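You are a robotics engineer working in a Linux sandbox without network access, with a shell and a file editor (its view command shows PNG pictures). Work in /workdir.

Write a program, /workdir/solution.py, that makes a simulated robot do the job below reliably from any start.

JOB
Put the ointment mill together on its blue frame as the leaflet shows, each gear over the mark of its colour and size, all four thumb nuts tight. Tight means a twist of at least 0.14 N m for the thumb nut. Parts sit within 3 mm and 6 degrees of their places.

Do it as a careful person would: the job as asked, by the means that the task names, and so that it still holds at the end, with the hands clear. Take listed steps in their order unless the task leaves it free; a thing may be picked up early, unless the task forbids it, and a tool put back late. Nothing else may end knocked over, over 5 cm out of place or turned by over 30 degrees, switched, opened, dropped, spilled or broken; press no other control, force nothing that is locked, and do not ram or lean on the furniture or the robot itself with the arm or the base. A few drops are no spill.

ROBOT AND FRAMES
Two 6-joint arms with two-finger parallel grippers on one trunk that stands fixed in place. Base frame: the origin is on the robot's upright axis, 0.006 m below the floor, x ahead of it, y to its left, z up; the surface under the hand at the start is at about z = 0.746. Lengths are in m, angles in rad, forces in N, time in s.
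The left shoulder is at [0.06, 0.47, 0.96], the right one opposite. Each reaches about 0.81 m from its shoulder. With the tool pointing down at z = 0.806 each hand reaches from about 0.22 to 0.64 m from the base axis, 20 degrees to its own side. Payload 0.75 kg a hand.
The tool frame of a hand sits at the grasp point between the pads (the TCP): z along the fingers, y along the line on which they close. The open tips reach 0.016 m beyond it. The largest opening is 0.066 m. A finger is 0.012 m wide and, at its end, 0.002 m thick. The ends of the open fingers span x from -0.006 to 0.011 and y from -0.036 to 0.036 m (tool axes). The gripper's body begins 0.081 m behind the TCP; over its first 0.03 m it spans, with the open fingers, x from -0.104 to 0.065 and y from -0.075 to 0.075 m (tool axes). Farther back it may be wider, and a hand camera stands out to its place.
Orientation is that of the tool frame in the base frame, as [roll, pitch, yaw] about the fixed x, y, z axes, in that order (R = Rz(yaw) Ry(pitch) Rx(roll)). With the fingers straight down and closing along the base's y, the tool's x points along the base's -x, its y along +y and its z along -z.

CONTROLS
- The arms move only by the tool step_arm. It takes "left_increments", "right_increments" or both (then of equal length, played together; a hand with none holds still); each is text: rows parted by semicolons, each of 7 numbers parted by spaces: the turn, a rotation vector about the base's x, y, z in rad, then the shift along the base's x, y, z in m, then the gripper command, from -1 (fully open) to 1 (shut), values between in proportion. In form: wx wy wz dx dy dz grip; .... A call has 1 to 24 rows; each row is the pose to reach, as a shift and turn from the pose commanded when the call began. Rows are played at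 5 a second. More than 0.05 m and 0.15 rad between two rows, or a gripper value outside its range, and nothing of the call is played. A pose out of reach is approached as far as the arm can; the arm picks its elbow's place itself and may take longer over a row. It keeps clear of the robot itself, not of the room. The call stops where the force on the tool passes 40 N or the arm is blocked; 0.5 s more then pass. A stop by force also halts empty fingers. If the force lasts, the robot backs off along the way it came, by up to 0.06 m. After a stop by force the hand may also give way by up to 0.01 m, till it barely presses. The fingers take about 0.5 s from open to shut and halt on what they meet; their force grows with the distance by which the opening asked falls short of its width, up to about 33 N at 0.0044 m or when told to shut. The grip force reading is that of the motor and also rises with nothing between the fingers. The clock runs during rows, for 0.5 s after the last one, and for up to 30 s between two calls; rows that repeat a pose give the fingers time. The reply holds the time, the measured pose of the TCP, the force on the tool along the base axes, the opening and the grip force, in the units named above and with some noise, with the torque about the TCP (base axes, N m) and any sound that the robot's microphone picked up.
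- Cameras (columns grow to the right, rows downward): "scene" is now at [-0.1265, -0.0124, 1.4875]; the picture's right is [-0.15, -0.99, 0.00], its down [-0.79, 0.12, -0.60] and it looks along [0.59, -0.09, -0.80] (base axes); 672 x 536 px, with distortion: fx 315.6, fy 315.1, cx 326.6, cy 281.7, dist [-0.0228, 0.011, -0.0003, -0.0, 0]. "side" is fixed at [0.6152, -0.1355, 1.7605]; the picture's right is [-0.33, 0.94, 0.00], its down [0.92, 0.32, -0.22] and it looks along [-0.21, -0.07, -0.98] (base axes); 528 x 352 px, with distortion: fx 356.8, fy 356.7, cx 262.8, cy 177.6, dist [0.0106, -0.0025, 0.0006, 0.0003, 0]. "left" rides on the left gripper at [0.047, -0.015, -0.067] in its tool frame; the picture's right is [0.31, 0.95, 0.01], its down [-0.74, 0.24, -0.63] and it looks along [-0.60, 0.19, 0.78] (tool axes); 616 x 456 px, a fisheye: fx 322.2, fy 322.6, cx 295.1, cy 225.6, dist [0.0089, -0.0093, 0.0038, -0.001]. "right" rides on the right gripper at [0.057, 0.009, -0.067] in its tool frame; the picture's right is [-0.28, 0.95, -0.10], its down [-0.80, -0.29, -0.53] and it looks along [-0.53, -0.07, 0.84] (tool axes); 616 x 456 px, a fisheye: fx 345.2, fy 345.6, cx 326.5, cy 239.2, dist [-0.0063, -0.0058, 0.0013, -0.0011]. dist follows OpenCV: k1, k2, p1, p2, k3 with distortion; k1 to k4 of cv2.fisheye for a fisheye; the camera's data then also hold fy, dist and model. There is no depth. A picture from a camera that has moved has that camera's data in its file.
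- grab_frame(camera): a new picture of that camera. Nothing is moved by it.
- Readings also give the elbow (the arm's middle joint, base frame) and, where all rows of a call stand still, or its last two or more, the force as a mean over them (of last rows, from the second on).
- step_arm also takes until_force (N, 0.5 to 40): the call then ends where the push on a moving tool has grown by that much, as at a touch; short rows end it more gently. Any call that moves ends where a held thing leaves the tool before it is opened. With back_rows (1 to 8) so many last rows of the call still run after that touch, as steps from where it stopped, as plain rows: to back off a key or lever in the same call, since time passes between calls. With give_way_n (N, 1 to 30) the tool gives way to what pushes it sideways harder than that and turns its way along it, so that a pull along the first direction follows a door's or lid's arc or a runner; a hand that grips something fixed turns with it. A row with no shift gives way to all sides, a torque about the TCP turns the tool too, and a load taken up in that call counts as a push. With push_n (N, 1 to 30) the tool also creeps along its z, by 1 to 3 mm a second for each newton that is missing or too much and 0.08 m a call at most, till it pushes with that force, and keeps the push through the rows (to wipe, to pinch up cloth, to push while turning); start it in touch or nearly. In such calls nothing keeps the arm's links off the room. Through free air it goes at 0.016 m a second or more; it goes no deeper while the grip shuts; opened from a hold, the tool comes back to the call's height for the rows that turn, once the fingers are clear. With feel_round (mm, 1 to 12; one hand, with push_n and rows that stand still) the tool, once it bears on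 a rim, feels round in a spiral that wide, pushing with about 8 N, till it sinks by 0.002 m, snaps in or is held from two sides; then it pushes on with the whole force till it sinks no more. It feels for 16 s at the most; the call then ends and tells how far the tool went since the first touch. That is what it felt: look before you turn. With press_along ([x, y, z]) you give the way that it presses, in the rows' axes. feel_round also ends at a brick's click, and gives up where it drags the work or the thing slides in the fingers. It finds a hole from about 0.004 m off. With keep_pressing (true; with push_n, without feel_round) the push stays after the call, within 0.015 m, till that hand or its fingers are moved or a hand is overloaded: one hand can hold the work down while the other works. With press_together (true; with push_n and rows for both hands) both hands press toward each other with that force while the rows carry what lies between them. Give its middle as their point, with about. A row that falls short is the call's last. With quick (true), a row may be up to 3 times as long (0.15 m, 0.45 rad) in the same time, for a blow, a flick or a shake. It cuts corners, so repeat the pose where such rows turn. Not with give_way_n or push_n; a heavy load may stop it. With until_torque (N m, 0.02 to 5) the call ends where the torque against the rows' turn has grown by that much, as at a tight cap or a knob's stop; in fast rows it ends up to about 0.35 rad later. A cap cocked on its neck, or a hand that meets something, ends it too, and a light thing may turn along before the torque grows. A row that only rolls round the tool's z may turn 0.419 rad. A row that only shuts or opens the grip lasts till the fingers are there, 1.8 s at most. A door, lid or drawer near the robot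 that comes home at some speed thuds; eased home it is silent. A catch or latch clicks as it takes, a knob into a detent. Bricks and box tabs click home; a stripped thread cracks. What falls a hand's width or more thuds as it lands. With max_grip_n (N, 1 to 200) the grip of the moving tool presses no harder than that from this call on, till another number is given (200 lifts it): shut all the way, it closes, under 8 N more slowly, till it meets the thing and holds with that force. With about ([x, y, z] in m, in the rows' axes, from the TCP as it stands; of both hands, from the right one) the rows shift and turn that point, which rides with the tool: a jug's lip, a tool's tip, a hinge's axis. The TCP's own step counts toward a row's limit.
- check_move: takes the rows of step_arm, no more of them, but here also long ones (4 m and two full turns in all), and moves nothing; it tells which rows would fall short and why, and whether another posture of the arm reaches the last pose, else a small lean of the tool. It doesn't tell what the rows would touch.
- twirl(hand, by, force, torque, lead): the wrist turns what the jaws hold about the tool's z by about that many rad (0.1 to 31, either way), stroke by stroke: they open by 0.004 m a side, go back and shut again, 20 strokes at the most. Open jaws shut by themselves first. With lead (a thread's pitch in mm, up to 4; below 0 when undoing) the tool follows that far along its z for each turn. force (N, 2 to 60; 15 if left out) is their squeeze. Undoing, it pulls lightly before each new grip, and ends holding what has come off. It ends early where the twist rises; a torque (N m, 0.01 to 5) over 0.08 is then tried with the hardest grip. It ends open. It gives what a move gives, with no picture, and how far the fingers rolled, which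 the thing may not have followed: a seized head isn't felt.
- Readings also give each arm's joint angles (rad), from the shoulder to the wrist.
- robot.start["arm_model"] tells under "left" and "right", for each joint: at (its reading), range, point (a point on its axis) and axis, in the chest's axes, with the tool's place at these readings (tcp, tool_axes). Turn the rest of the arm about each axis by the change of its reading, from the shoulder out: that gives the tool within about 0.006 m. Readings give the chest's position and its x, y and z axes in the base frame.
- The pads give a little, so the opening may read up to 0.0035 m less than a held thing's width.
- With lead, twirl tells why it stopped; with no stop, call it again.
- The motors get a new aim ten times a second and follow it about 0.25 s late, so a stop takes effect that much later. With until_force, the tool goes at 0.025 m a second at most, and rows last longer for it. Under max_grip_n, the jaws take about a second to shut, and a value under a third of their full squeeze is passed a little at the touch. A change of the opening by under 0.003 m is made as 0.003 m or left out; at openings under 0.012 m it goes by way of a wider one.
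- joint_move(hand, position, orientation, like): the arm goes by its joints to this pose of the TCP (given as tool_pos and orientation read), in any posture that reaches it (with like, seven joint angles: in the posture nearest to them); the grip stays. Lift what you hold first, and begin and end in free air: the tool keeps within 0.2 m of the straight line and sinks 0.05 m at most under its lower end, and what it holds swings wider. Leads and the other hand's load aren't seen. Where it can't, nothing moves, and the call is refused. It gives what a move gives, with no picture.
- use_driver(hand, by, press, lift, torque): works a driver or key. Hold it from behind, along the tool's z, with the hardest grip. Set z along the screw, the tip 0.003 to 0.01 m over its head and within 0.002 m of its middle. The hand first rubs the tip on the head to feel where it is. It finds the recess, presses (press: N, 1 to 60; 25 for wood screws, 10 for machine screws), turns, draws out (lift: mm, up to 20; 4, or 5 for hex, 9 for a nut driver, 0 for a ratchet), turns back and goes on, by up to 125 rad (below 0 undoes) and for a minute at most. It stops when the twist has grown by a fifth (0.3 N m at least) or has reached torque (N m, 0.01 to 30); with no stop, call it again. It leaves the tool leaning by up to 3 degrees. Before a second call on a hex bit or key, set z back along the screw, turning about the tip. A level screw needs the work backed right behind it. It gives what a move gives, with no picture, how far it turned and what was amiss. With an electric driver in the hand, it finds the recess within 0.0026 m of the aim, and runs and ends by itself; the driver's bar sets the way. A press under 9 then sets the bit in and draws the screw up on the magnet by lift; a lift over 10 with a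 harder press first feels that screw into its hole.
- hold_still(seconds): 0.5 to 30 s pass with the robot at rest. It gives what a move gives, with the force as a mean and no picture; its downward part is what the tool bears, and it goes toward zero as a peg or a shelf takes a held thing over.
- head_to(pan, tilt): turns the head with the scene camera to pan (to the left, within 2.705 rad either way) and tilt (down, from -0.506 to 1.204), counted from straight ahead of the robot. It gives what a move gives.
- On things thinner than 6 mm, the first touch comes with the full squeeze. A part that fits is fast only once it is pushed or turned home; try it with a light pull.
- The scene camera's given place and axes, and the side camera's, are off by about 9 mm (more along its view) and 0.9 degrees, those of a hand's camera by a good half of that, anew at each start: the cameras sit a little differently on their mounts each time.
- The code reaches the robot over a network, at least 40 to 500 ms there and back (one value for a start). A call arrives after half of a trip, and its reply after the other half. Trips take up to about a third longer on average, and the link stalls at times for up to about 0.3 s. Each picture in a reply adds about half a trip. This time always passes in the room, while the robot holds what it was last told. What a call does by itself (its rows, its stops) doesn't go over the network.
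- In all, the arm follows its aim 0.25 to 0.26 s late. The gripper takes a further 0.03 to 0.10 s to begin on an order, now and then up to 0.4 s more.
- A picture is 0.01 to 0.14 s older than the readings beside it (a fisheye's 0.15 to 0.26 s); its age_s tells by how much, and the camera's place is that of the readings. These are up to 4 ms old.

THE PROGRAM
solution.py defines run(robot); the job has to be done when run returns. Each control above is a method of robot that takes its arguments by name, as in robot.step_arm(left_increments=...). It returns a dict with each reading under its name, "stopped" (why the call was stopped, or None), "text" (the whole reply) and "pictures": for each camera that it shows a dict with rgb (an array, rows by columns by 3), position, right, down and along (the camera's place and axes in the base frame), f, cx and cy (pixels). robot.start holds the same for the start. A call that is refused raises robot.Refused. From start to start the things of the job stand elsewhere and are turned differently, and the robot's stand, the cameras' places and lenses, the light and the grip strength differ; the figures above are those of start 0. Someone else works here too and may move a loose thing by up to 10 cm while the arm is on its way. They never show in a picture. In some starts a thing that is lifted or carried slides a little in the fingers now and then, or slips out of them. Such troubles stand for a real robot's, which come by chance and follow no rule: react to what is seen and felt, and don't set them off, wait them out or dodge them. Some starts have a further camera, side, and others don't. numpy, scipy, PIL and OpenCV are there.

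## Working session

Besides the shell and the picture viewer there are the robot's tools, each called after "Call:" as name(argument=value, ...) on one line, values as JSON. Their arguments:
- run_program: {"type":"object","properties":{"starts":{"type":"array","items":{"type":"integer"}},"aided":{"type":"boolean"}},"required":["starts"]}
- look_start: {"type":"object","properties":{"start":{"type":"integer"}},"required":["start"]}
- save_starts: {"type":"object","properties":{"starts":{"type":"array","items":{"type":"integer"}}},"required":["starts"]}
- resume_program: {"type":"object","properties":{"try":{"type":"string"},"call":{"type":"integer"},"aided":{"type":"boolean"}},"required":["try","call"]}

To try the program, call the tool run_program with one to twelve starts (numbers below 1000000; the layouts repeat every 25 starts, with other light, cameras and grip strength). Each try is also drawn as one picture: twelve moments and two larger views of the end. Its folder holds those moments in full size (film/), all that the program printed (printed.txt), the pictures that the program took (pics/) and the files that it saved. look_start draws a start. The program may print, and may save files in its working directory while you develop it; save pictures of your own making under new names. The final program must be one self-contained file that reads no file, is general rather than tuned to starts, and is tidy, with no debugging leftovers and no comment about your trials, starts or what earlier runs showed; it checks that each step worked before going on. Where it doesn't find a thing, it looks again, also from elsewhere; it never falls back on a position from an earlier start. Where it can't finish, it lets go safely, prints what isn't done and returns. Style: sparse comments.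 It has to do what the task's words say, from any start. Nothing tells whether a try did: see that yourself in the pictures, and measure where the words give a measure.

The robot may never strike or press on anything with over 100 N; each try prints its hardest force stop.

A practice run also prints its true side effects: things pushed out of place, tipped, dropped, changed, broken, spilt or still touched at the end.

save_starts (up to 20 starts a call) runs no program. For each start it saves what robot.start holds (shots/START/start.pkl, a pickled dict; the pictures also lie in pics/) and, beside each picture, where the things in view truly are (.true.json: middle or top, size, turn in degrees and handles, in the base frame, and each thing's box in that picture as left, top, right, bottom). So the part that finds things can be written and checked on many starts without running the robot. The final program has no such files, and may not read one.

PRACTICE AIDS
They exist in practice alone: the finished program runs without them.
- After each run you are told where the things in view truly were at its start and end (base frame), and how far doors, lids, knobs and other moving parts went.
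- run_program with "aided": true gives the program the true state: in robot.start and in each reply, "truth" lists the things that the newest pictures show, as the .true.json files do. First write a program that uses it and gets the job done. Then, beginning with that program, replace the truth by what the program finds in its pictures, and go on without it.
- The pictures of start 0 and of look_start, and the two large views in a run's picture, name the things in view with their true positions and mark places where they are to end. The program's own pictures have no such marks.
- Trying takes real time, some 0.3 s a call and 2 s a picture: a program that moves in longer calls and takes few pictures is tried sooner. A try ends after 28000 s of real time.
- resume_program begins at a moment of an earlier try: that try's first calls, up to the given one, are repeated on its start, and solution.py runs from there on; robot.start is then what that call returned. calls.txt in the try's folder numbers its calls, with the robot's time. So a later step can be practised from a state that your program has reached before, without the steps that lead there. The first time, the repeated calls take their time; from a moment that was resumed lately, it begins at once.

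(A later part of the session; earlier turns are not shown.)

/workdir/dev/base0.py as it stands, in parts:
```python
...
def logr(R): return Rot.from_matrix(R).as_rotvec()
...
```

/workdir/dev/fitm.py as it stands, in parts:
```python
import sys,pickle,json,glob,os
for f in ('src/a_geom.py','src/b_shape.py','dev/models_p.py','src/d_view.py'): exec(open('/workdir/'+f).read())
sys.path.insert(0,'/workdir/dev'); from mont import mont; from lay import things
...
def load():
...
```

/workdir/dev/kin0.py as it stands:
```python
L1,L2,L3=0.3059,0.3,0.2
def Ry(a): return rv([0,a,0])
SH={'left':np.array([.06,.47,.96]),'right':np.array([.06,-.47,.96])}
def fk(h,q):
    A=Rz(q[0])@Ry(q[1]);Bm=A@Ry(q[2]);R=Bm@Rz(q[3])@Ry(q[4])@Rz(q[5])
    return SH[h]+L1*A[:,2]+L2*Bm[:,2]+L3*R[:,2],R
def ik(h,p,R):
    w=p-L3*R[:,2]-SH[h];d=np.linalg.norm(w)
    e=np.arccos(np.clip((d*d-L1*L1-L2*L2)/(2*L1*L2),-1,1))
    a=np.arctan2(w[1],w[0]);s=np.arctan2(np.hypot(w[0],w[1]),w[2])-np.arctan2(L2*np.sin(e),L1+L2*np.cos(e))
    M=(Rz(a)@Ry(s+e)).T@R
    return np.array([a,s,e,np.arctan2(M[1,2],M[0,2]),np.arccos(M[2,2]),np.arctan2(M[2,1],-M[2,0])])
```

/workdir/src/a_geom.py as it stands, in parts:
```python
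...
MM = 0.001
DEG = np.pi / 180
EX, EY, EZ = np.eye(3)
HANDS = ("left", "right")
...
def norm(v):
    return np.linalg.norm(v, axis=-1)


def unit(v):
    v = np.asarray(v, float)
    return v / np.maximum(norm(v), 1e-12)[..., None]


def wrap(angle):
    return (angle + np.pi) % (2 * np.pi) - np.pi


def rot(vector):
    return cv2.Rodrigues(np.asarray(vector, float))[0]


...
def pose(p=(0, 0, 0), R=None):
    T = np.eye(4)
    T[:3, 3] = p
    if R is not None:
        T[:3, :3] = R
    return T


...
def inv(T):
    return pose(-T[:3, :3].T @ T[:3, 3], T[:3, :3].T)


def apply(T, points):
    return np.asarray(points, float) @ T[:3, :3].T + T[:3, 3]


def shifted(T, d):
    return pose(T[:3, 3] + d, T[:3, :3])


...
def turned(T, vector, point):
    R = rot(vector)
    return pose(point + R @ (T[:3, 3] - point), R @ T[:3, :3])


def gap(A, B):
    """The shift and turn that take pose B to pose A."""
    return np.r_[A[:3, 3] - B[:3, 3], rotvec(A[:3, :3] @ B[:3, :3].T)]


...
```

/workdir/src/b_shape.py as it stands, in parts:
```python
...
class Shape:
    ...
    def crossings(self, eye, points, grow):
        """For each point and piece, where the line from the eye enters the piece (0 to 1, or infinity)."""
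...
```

View /workdir/tmp/m.png

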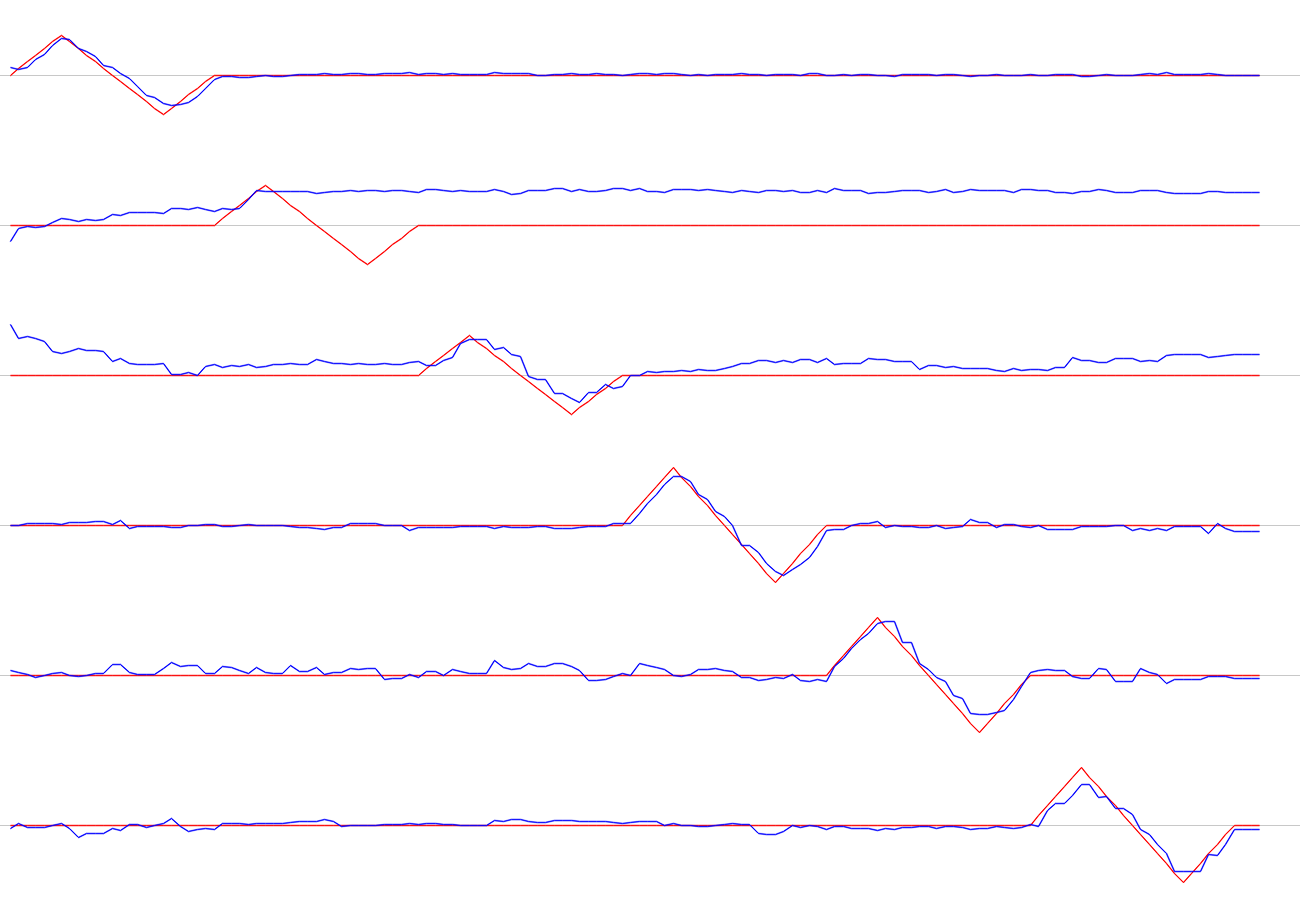

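```bash
cd /workdir; cat > tmp/t2.py <<'E'
exec(open('dev/base0.py').read()); exec(open('dev/kin0.py').read())
L=pickle.load(open('runs/006_start0/log.pkl','rb'))
def jac(q):
    p,R=fk('right',q); return np.array([np.r_[fk('right',q+1e-6*e)[0]-p,logr(fk('right',q+1e-6*e)[1]@R.T)]/1e-6 for e in np.eye(6)]).T
tau=np.array([jac(l[2]).T@np.r_[l[4],l[5]] for l in L]); E=np.array([l[2]-l[1] for l in L])
for j in range(6):
    k,c=np.polyfit(E[:,j],tau[:,j],1); print(j,k,c,'resid',(tau[:,j]-k*E[:,j]-c).std(),'sdE',E[:,j].std(),'sdtau',tau[:,j].std())
print((tau[24:60,1]).round(2)); print((E[24:60,1]*1000).round(1))
print((tau[:30,0]).round(2)); print((E[:30,0]*1000).round(1))
print((tau[48:80,2]).round(2)); print((E[48:80,2]*1000).round(1))
E
python3 tmp/t2.py
```

```text
0 11.329117456586651 -0.018109752844999667 resid 0.2414224384460558 sdE 0.0012050409756734501 sdtau 0.2418081311184823
1 33.98299374084622 -0.2674129512583084 resid 0.7343210693547104 sdE 0.0066070362733400105 sdtau 0.7678800357433122
2 211.367401554416 -1.1945006284872413 resid 1.5804785448615302 sdE 0.003897300626628006 sdtau 1.7822729219796571
3 8.518735453577843 -0.00011817750091310076 resid 0.11112827834578773 sdE 0.0024092633518965545 sdtau 0.11300762709065895
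4 132.7156708286774 -0.3382093526592695 resid 1.0082637216635653 sdE 0.0034997983581613865 sdtau 1.110106132585474
5 2.403190343055725 -0.0023531432465407824 resid 0.024075978308383383 sdE 0.003115791837644435 sdtau 0.025213498213824553
[-0.58 -0.24 -1.01 -1.54 -0.82 -0.84 -1.45 -1.25 -0.13  0.43 -0.33  0.01  0.57  0.49  0.78  0.63  0.78  2.13  1.82  1.53  0.15  0.34  0.54  1.36 -0.18  0.3  -0.17 -1.   -0.03 -1.2  -0.46 -0.71 -0.48
  1.43  0.81  1.79]
[ 6.1  4.3  1.2 -1.6 -0.4  0.6 -2.6  0.3  3.3  6.1  9.4 12.4 14.4 17.9 21.4 24.4 27.7 30.4 33.5 30.5 27.4 24.6 21.6 18.2 14.9 16.1 16.1 15.8 15.2 15.7 15.3 15.3 15.3 16.  15.4 14. ]
[-0.31 -0.26 -0.07  0.38 -0.25 -0.01 -0.08 -0.12  0.16  0.15  0.29 -0.24  0.27  0.26 -0.02 -0.05  0.14  0.1   0.14 -0.14 -0.23 -0.4   0.27 -0.26 -0.08 -0.26 -0.02 -0.08  0.2   0.01]
[ 3.2 -0.4 -2.8 -1.7 -2.6 -1.5 -1.3  1.2  0.   1.5  2.2  1.2  3.3  3.6  4.3  3.7  2.7  4.8  4.9  1.1 -1.5 -3.6 -3.7 -3.  -2.1 -0.7 -0.8 -1.  -1.  -0.5]
[-0.86 -0.13 -0.96 -2.64  0.17 -2.69 -2.34 -2.41 -1.64  1.78  0.81  3.06  0.13  2.85 -0.19  2.8   2.61  1.76  2.15 -2.09 -2.58 -1.73 -3.15 -1.32 -2.35 -2.28  2.08  0.34 -1.41 -1.33 -2.61 -2.21]
[ 6.1  1.1 -1.9 -2.2 -3.8 -0.5 -1.8  1.2  4.2  2.7  6.5  6.4  8.3  2.3  4.1  7.1  3.5  6.5  7.3  2.3  4.2  1.1  1.5 -3.  -5.2 -0.3 -0.1  1.5  1.3  1.7  1.7  2.3]
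```

```bash
cd /workdir; mkdir -p old; cp src/d_view.py old/d_view.py; sed -i "s#'src/d_view.py'#'old/d_view.py'#" dev/fitm.py
cat > src/d_belief.py <<'E'
# ---------------------------------------------------------------- what is known, and how well

class Numbers:
    """Unknowns that add up."""

    def __init__(self, value):
        self.value = np.array(value, float)

    def nudge(self, step):
        self.value = self.value + step


class Offset(Numbers):
    """An unknown pose; its error is a shift and a turn in its own axes."""

    def nudge(self, step):
        self.value = self.value @ pose(step[:3], rot(step[3:]))


def twist_matrix(T):
    """Takes a shift and turn in the axes of T to the motion about the base's origin."""
    R = T[:3, :3]
    return np.block([[R, np.cross(T[:3, 3], R.T).T], [np.zeros((3, 3)), R]])


class Node:
    """A pose that hangs on its parent's."""

    def __init__(self, parent, offset):
        self.parent = parent
        self.offset = offset if isinstance(offset, Offset) else Offset(offset)

    @property
    def T(self):
        return self.offset.value if self.parent is None else self.parent.T @ self.offset.value

    def twists(self):
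        return [(self.offset, twist_matrix(self.T))] + (self.parent.twists() if self.parent else [])

    def hang(self, parent, T):
        self.parent, self.offset.value = parent, inv(parent.T) @ T


class Solid:
    """A shape at a fixed pose."""

    def __init__(self, shape, T, scale=1.0):
        self.shape, self.T, self.scale = shape, T, scale
        self.middle = self.world(shape.middle)

    def local(self, points):
        return (points - self.T[:3, 3]) @ self.T[:3, :3] / self.scale

    def world(self, points):
        return apply(self.T, np.asarray(points) * self.scale)

    def hides(self, eye, points, grow):
        eye, points = self.local(eye), self.local(points)
        near = norm(np.cross(unit(points - eye), self.shape.middle - eye)) < self.shape.reach + grow
        if near.any():
            near[near] = np.isfinite(self.shape.crossings(eye, points[near], grow)).any(1)
        return near

    def distance(self, points, enough):
        """How near the points come, or `enough` where all are farther off."""
        points = self.local(points)
        near = (abs(points - self.shape.middle) < self.shape.half + enough).all(1)
        return min(enough, self.shape.distance(points[near]).min()) if near.any() else enough

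    def clearance(self, other, enough):
        if norm(self.middle - other.middle) > self.shape.reach + other.shape.reach + enough:
            return enough
        return min(a.distance(b.world(b.shape.wire), enough) for a, b in ((self, other), (other, self)))


class Body(Node):
    """A thing whose pose is being estimated."""

    def __init__(self, name, shape, parent, offset, scale=None):
        super().__init__(parent, offset)
        self.name, self.shape, self.scale = name, shape, scale or Numbers([1.0])

    def solid(self, T=None):
        return Solid(self.shape, self.T if T is None else T, self.scale.value[0])


class Belief:
    """The joint covariance of all unknowns."""

    def __init__(self):
        self.owners, self.cov = [], np.zeros((0, 0))

    def slot(self, unknown):
        return np.array([i for i, owner in enumerate(self.owners) if owner is unknown], int)

    def drop(self, unknown):
        keep = [i for i, owner in enumerate(self.owners) if owner is not unknown]
        self.owners, self.cov = [self.owners[i] for i in keep], self.cov[np.ix_(keep, keep)]

    def loosen(self, unknown, spread):
        """Adds independent errors, given as standard deviations or as the columns of a matrix."""
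        spread = np.diag(spread) if np.ndim(spread) == 1 else spread
        if unknown not in self.owners:
            self.owners = self.owners + [unknown] * len(spread)
        self.cov = np.pad(self.cov, (0, len(self.owners) - len(self.cov)))
        self.cov[np.ix_(self.slot(unknown), self.slot(unknown))] += spread @ spread.T

    def start(self, unknown, spread):
        self.drop(unknown)
        self.loosen(unknown, spread)

    def matrix(self, terms):
        result = np.zeros((len(terms[0][1]), len(self.owners)))
        for unknown, block in terms:
            if unknown in self.owners:
                result[:, self.slot(unknown)] += block
        return result

    def root(self):
        values, vectors = np.linalg.eigh(self.cov)
        return vectors * np.sqrt(np.maximum(values, 0))

    def nudge(self, step):
        for unknown in dict.fromkeys(self.owners):
            unknown.nudge(step[self.slot(unknown)])

    def snapshot(self):
        return self.owners, self.cov, {unknown: unknown.value for unknown in self.owners}

    def restore(self, snapshot):
        self.owners, self.cov, values = snapshot
        for unknown, value in values.items():
            unknown.value = value


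E
cat > src/g_arm.py <<'E'
# ---------------------------------------------------------------- the arms

UPPER_ARM, FOREARM, WRIST = 0.3059, 0.3, 0.2
JOINTS = ((EZ, 0), (EY, UPPER_ARM), (EY, FOREARM), (EZ, 0), (EY, WRIST), (EZ, 0))
LOWEST = np.array([-2.0, -0.9, 0.16, -2.2, 0.1, -2.95])
HIGHEST = np.array([2.0, 1.405, 2.6, 2.2, 2.14, 2.95])
LAG_UP = np.array([2.5, 1, 3, 5, 3, 5]) / 1000
LAG_DOWN = np.array([-3, -30, -7, -5, -6, -5]) / 1000
DOWN = np.diag([-1.0, 1.0, -1.0])
WIDEST = 0.066


def links(shoulder, q):
    """The pose at the end of each link."""
    poses = [pose(shoulder)]
    for (axis, length), angle in zip(JOINTS, q):
        R = rot(axis * angle)
        poses.append(poses[-1] @ pose(R[:, 2] * length, R))
    return poses


def joints_for(shoulder, T):
    wrist = T[:3, 3] - WRIST * T[:3, 2] - shoulder
    elbow = np.arccos(np.clip((wrist @ wrist - UPPER_ARM ** 2 - FOREARM ** 2) / (2 * UPPER_ARM * FOREARM), -1, 1))
    azimuth = np.arctan2(wrist[1], wrist[0])
    lift = np.arctan2(np.hypot(*wrist[:2]), wrist[2])
    lift -= np.arctan2(FOREARM * np.sin(elbow), UPPER_ARM + FOREARM * np.cos(elbow))
    M = (rot(EZ * azimuth) @ rot(EY * (lift + elbow))).T @ T[:3, :3]
    return np.array([azimuth, lift, elbow, np.arctan2(M[1, 2], M[0, 2]), np.arccos(np.clip(M[2, 2], -1, 1)),
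                     np.arctan2(M[2, 1], -M[2, 0])])


def flipped(q):
    """The other posture of the wrist for the same pose."""
    return np.r_[q[:3], wrap(q[3] + np.pi), -q[4], wrap(q[5] + np.pi)]


class Posture:
    """Where the tool truly is at given joint readings, by the arm's estimated errors."""

    SPREAD = np.r_[[0.012] * 3, [0.04] * 3, [0.008] * 2, [0.005] * 2, [4 * MM] * 3, [0.002] * 2]

    def __init__(self, arm, q):
        self.arm, self.q = arm, q

    @staticmethod
    def bending(q):
        """How the joints' zero errors and their sag under gravity enter the angles."""
        load = np.zeros((6, 4))
        level, upright = np.sin(q[1] + q[2]), np.cos(q[1] + q[2])
        load[1, 0] = 0.6 * np.sin(q[1]) + 0.4 * level - 0.8
        load[2, 1] = level - 0.9
        load[3, 2] = level * np.sin(q[3]) * np.sin(q[4])
        load[4, 3] = level * np.cos(q[3]) * np.cos(q[4]) + upright * np.sin(q[4])
        return np.c_[np.eye(6), load]

    def links(self):
        return links(self.arm.shoulder, self.q + self.bending(self.q) @ self.arm.errors.value[:10])

    @property
    def T(self):
        return self.arm.footing() @ self.links()[-1]

    def joint_twists(self):
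        return np.array([twist_matrix(T)[:, 3:] @ axis for T, (axis, _) in zip(self.links(), JOINTS)]).T

    def twists(self):
        footing = twist_matrix(pose(self.arm.shoulder))[:, :5]
        return [(self.arm.errors, np.c_[self.joint_twists() @ self.bending(self.q), footing])]


class Arm:
    """One arm: its readings, its estimated errors and its moves in joint space."""

    def __init__(self, rig, name):
        self.rig, self.name = rig, name
        self.side = 1 if name == "left" else -1
        self.shoulder = np.array([0.06, 0.47 * self.side, 0.96])
        self.errors = Numbers(np.zeros(len(Posture.SPREAD)))
        self.hand = Node(None, np.eye(4))
        self.read(rig.robot.start)
        self.aim, self.grip, self.load = self.q, self.opening, None
        self.mount = Offset(inv(self.hand.T) @ camera_pose(rig.picture(name, rig.robot.start)))
        rig.belief.start(self.errors, Posture.SPREAD)
        rig.belief.start(self.mount, [4 * MM] * 3 + [0.4 * DEG] * 3)

    def read(self, reply):
        def value(key):
            return np.array(reply[f"{self.name}_{key}"], float)

        q = joints_for(self.shoulder, pose(value("tool_pos"), Rotation.from_euler("xyz", value("orientation")).as_matrix()))
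        self.q = flipped(q) if value("joint angles")[5] < 0 else q
        self.opening, self.force = float(value("opening")), value("wrist_force")
        self.hand.parent = Posture(self, self.q)

    def footing(self):
        errors = self.errors.value
        return shifted(turned(np.eye(4), np.r_[errors[13:], 0], self.shoulder), errors[10:13])

    def pose_at(self, q):
        return Posture(self, q).T @ self.hand.offset.value

    def solve(self, T):
        q = joints_for(self.shoulder, inv(self.footing()) @ T @ inv(self.hand.offset.value))
        return q - Posture.bending(q) @ self.errors.value[:10]

    @staticmethod
    def room(q):
        """How far the joints are from their limits."""
        return min((q - LOWEST).min(), (HIGHEST - q).min())

    def play(self, postures, **options):
        """One call of step_arm through these joint postures."""
        start = links(self.shoulder, self.aim)[-1]
        rows = [np.r_[np.roll(gap(links(self.shoulder, q)[-1], start), 3), 1 - 2 * self.grip / WIDEST] for q in postures]
        text = ";".join(" ".join(f"{x:.5f}" for x in row) for row in rows)
        reply = self.rig.call("step_arm", **{f"{self.name}_increments": text}, **options)
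        self.aim = self.q if reply["stopped"] else postures[-1]
        return reply

    def follow(self, waypoints, pace=0.04, rest=0, **options):
        """Goes through the waypoints at `pace` metres a row; false where the move was stopped."""
        postures = [self.aim]
        for q in waypoints:
            a = postures[-1]
            poses = [links(self.shoulder, a + (q - a) * s)[-1] for s in np.linspace(0, 1, 7)]
            steps = np.array([gap(B, A) for A, B in zip(poses, poses[1:])])
            count = int(6 * max(norm(steps[:, :3]).max() / pace, norm(steps[:, 3:]).max() / 0.135)) + 1
            postures += [a + (q - a) * (i + 1) / count for i in range(count)]
        postures = postures[1:] + postures[-1:] * rest
        return not any(self.play(postures[i:i + 24], **options)["stopped"] for i in range(0, len(postures), 24))

    def ease(self):
        """In free air the aim can lie no farther from the readings than friction allows."""
        self.aim = self.q + np.clip(self.aim - self.q, LAG_DOWN - 0.006, LAG_UP + 0.008)


E
cat > dev/e4.py <<'E'
import pickle, time
class Rig:
    def __init__(self, robot):
        self.robot, self.belief = robot, Belief()
        self.arms = {name: Arm(self, name) for name in HANDS}
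    def picture(self, name, reply=None):
        if reply is None or name not in reply["pictures"]:
            reply = self.robot.grab_frame(camera=name)
        return reply["pictures"][name]
    def call(self, control, **arguments):
        reply = getattr(self.robot, control)(**arguments); self.last=reply
        for arm in self.arms.values(): arm.read(reply)
        return reply
def camera_pose(picture):
    u, _, vt = np.linalg.svd(np.array([picture["right"], picture["down"], picture["along"]]).T)
    return pose(picture["position"], u @ vt)
def outlook(arm,target,distance,azimuth,slant,roll):
    R=rot(EZ*azimuth)@rot(-EY*slant); sight=-R[:,2]
    R=rot(sight*roll)@R@rot(EY*18*DEG)@DOWN
    return pose(target-distance*sight-R@arm.mount.value[:3,3],R)
def run(robot):
    t0=time.time(); print('wall',t0)
    np.set_printoptions(precision=3,suppress=True,linewidth=200)
    rig=Rig(robot); log=[]
    fr=[o for o in robot.start['truth'] if o['name']=='mill frame'][0]; table=fr['foot_top_z'][0]; target=np.r_[fr['centre'][:2],table+0.04]
    def shot(c,tag):
        r=robot.grab_frame(camera=c); p=dict(r['pictures'][c]); p['rgb']=cv2.imencode('.png',p['rgb'])[1]
        log.append(dict(cam=c,tag=tag,pic=p,truth=r['truth'],reply={k:v for k,v in rig.last.items() if k!='pictures'}))
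    def go(a,q):
        a.follow([q],rest=2); print(a.name,q,((a.q-q)*1000).round()); a.ease()
    def park(a): go(a,a.solve(pose((0.33,0.45*a.side,1.06),DOWN)))
    for a in rig.arms.values(): park(a)
    rig.call('head_to',pan=-0.1,tilt=0.93); shot('scene','scene')
    for a in rig.arms.values():
        for g,t in ((0.066,(0.33,0.12 if a.side>0 else -0.3,table)),(0.05,(0.55,0.15 if a.side>0 else -0.38,table))):
            a.grip=g; go(a,a.solve(outlook(a,np.array(t),0.38,-0.3*a.side,0.35 if g>0.06 else 0.5,0))); shot(a.name,'table')
        C=[outlook(a,target,d,az*DEG*-a.side,s*DEG,r*DEG) for d in (.27,.35) for az in range(-15,100,15) for s in (15,30,42,54) for r in (-50,0,50)]
        C=[a.solve(T) for T in C if T[2,3]>table+0.185 and T[0,3]<target[0]]; C=np.array([q for q in C if a.room(q)>0.2 and q[4]>0.5 and abs(q[3])<1.2])
        S=[C[np.argmin(norm(C-np.median(C,0)))]]
        for i in range(5): S.append(C[np.argmax(norm(C[:,None]-np.array(S)).min(1))])
        for i in range(6):
            k=np.argmin(norm(np.array(S)-a.q)); a.grip=(0.066,0.04,0.066)[i%3]; go(a,S.pop(k)); shot(a.name,'frame')
        park(a)
    l,r=rig.arms['left'],rig.arms['right']; l.grip=0.066; r.grip=0.03
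    for yaw in (0,1.2):
        go(r,r.solve(pose((0.33,-0.05,table+0.17),rot(EZ*yaw)@DOWN)))
        go(l,l.solve(outlook(l,np.array((0.33,-0.05,table+0.19)),0.26,-1.2,1.1,0))); shot('left','other')
    pickle.dump(dict(start={k:(v if k!='pictures' else {c:{a:b for a,b in p.items() if a!='rgb'} for c,p in v.items()}) for k,v in robot.start.items()},log=log),open('log.pkl','wb'))
    print('wall',time.time(),time.time()-t0,rig.last['time_s'])
E
cat src/a_geom.py src/d_belief.py src/g_arm.py dev/e4.py > solution.py; python3 -c "import solution"
```

```text
(no output)
```

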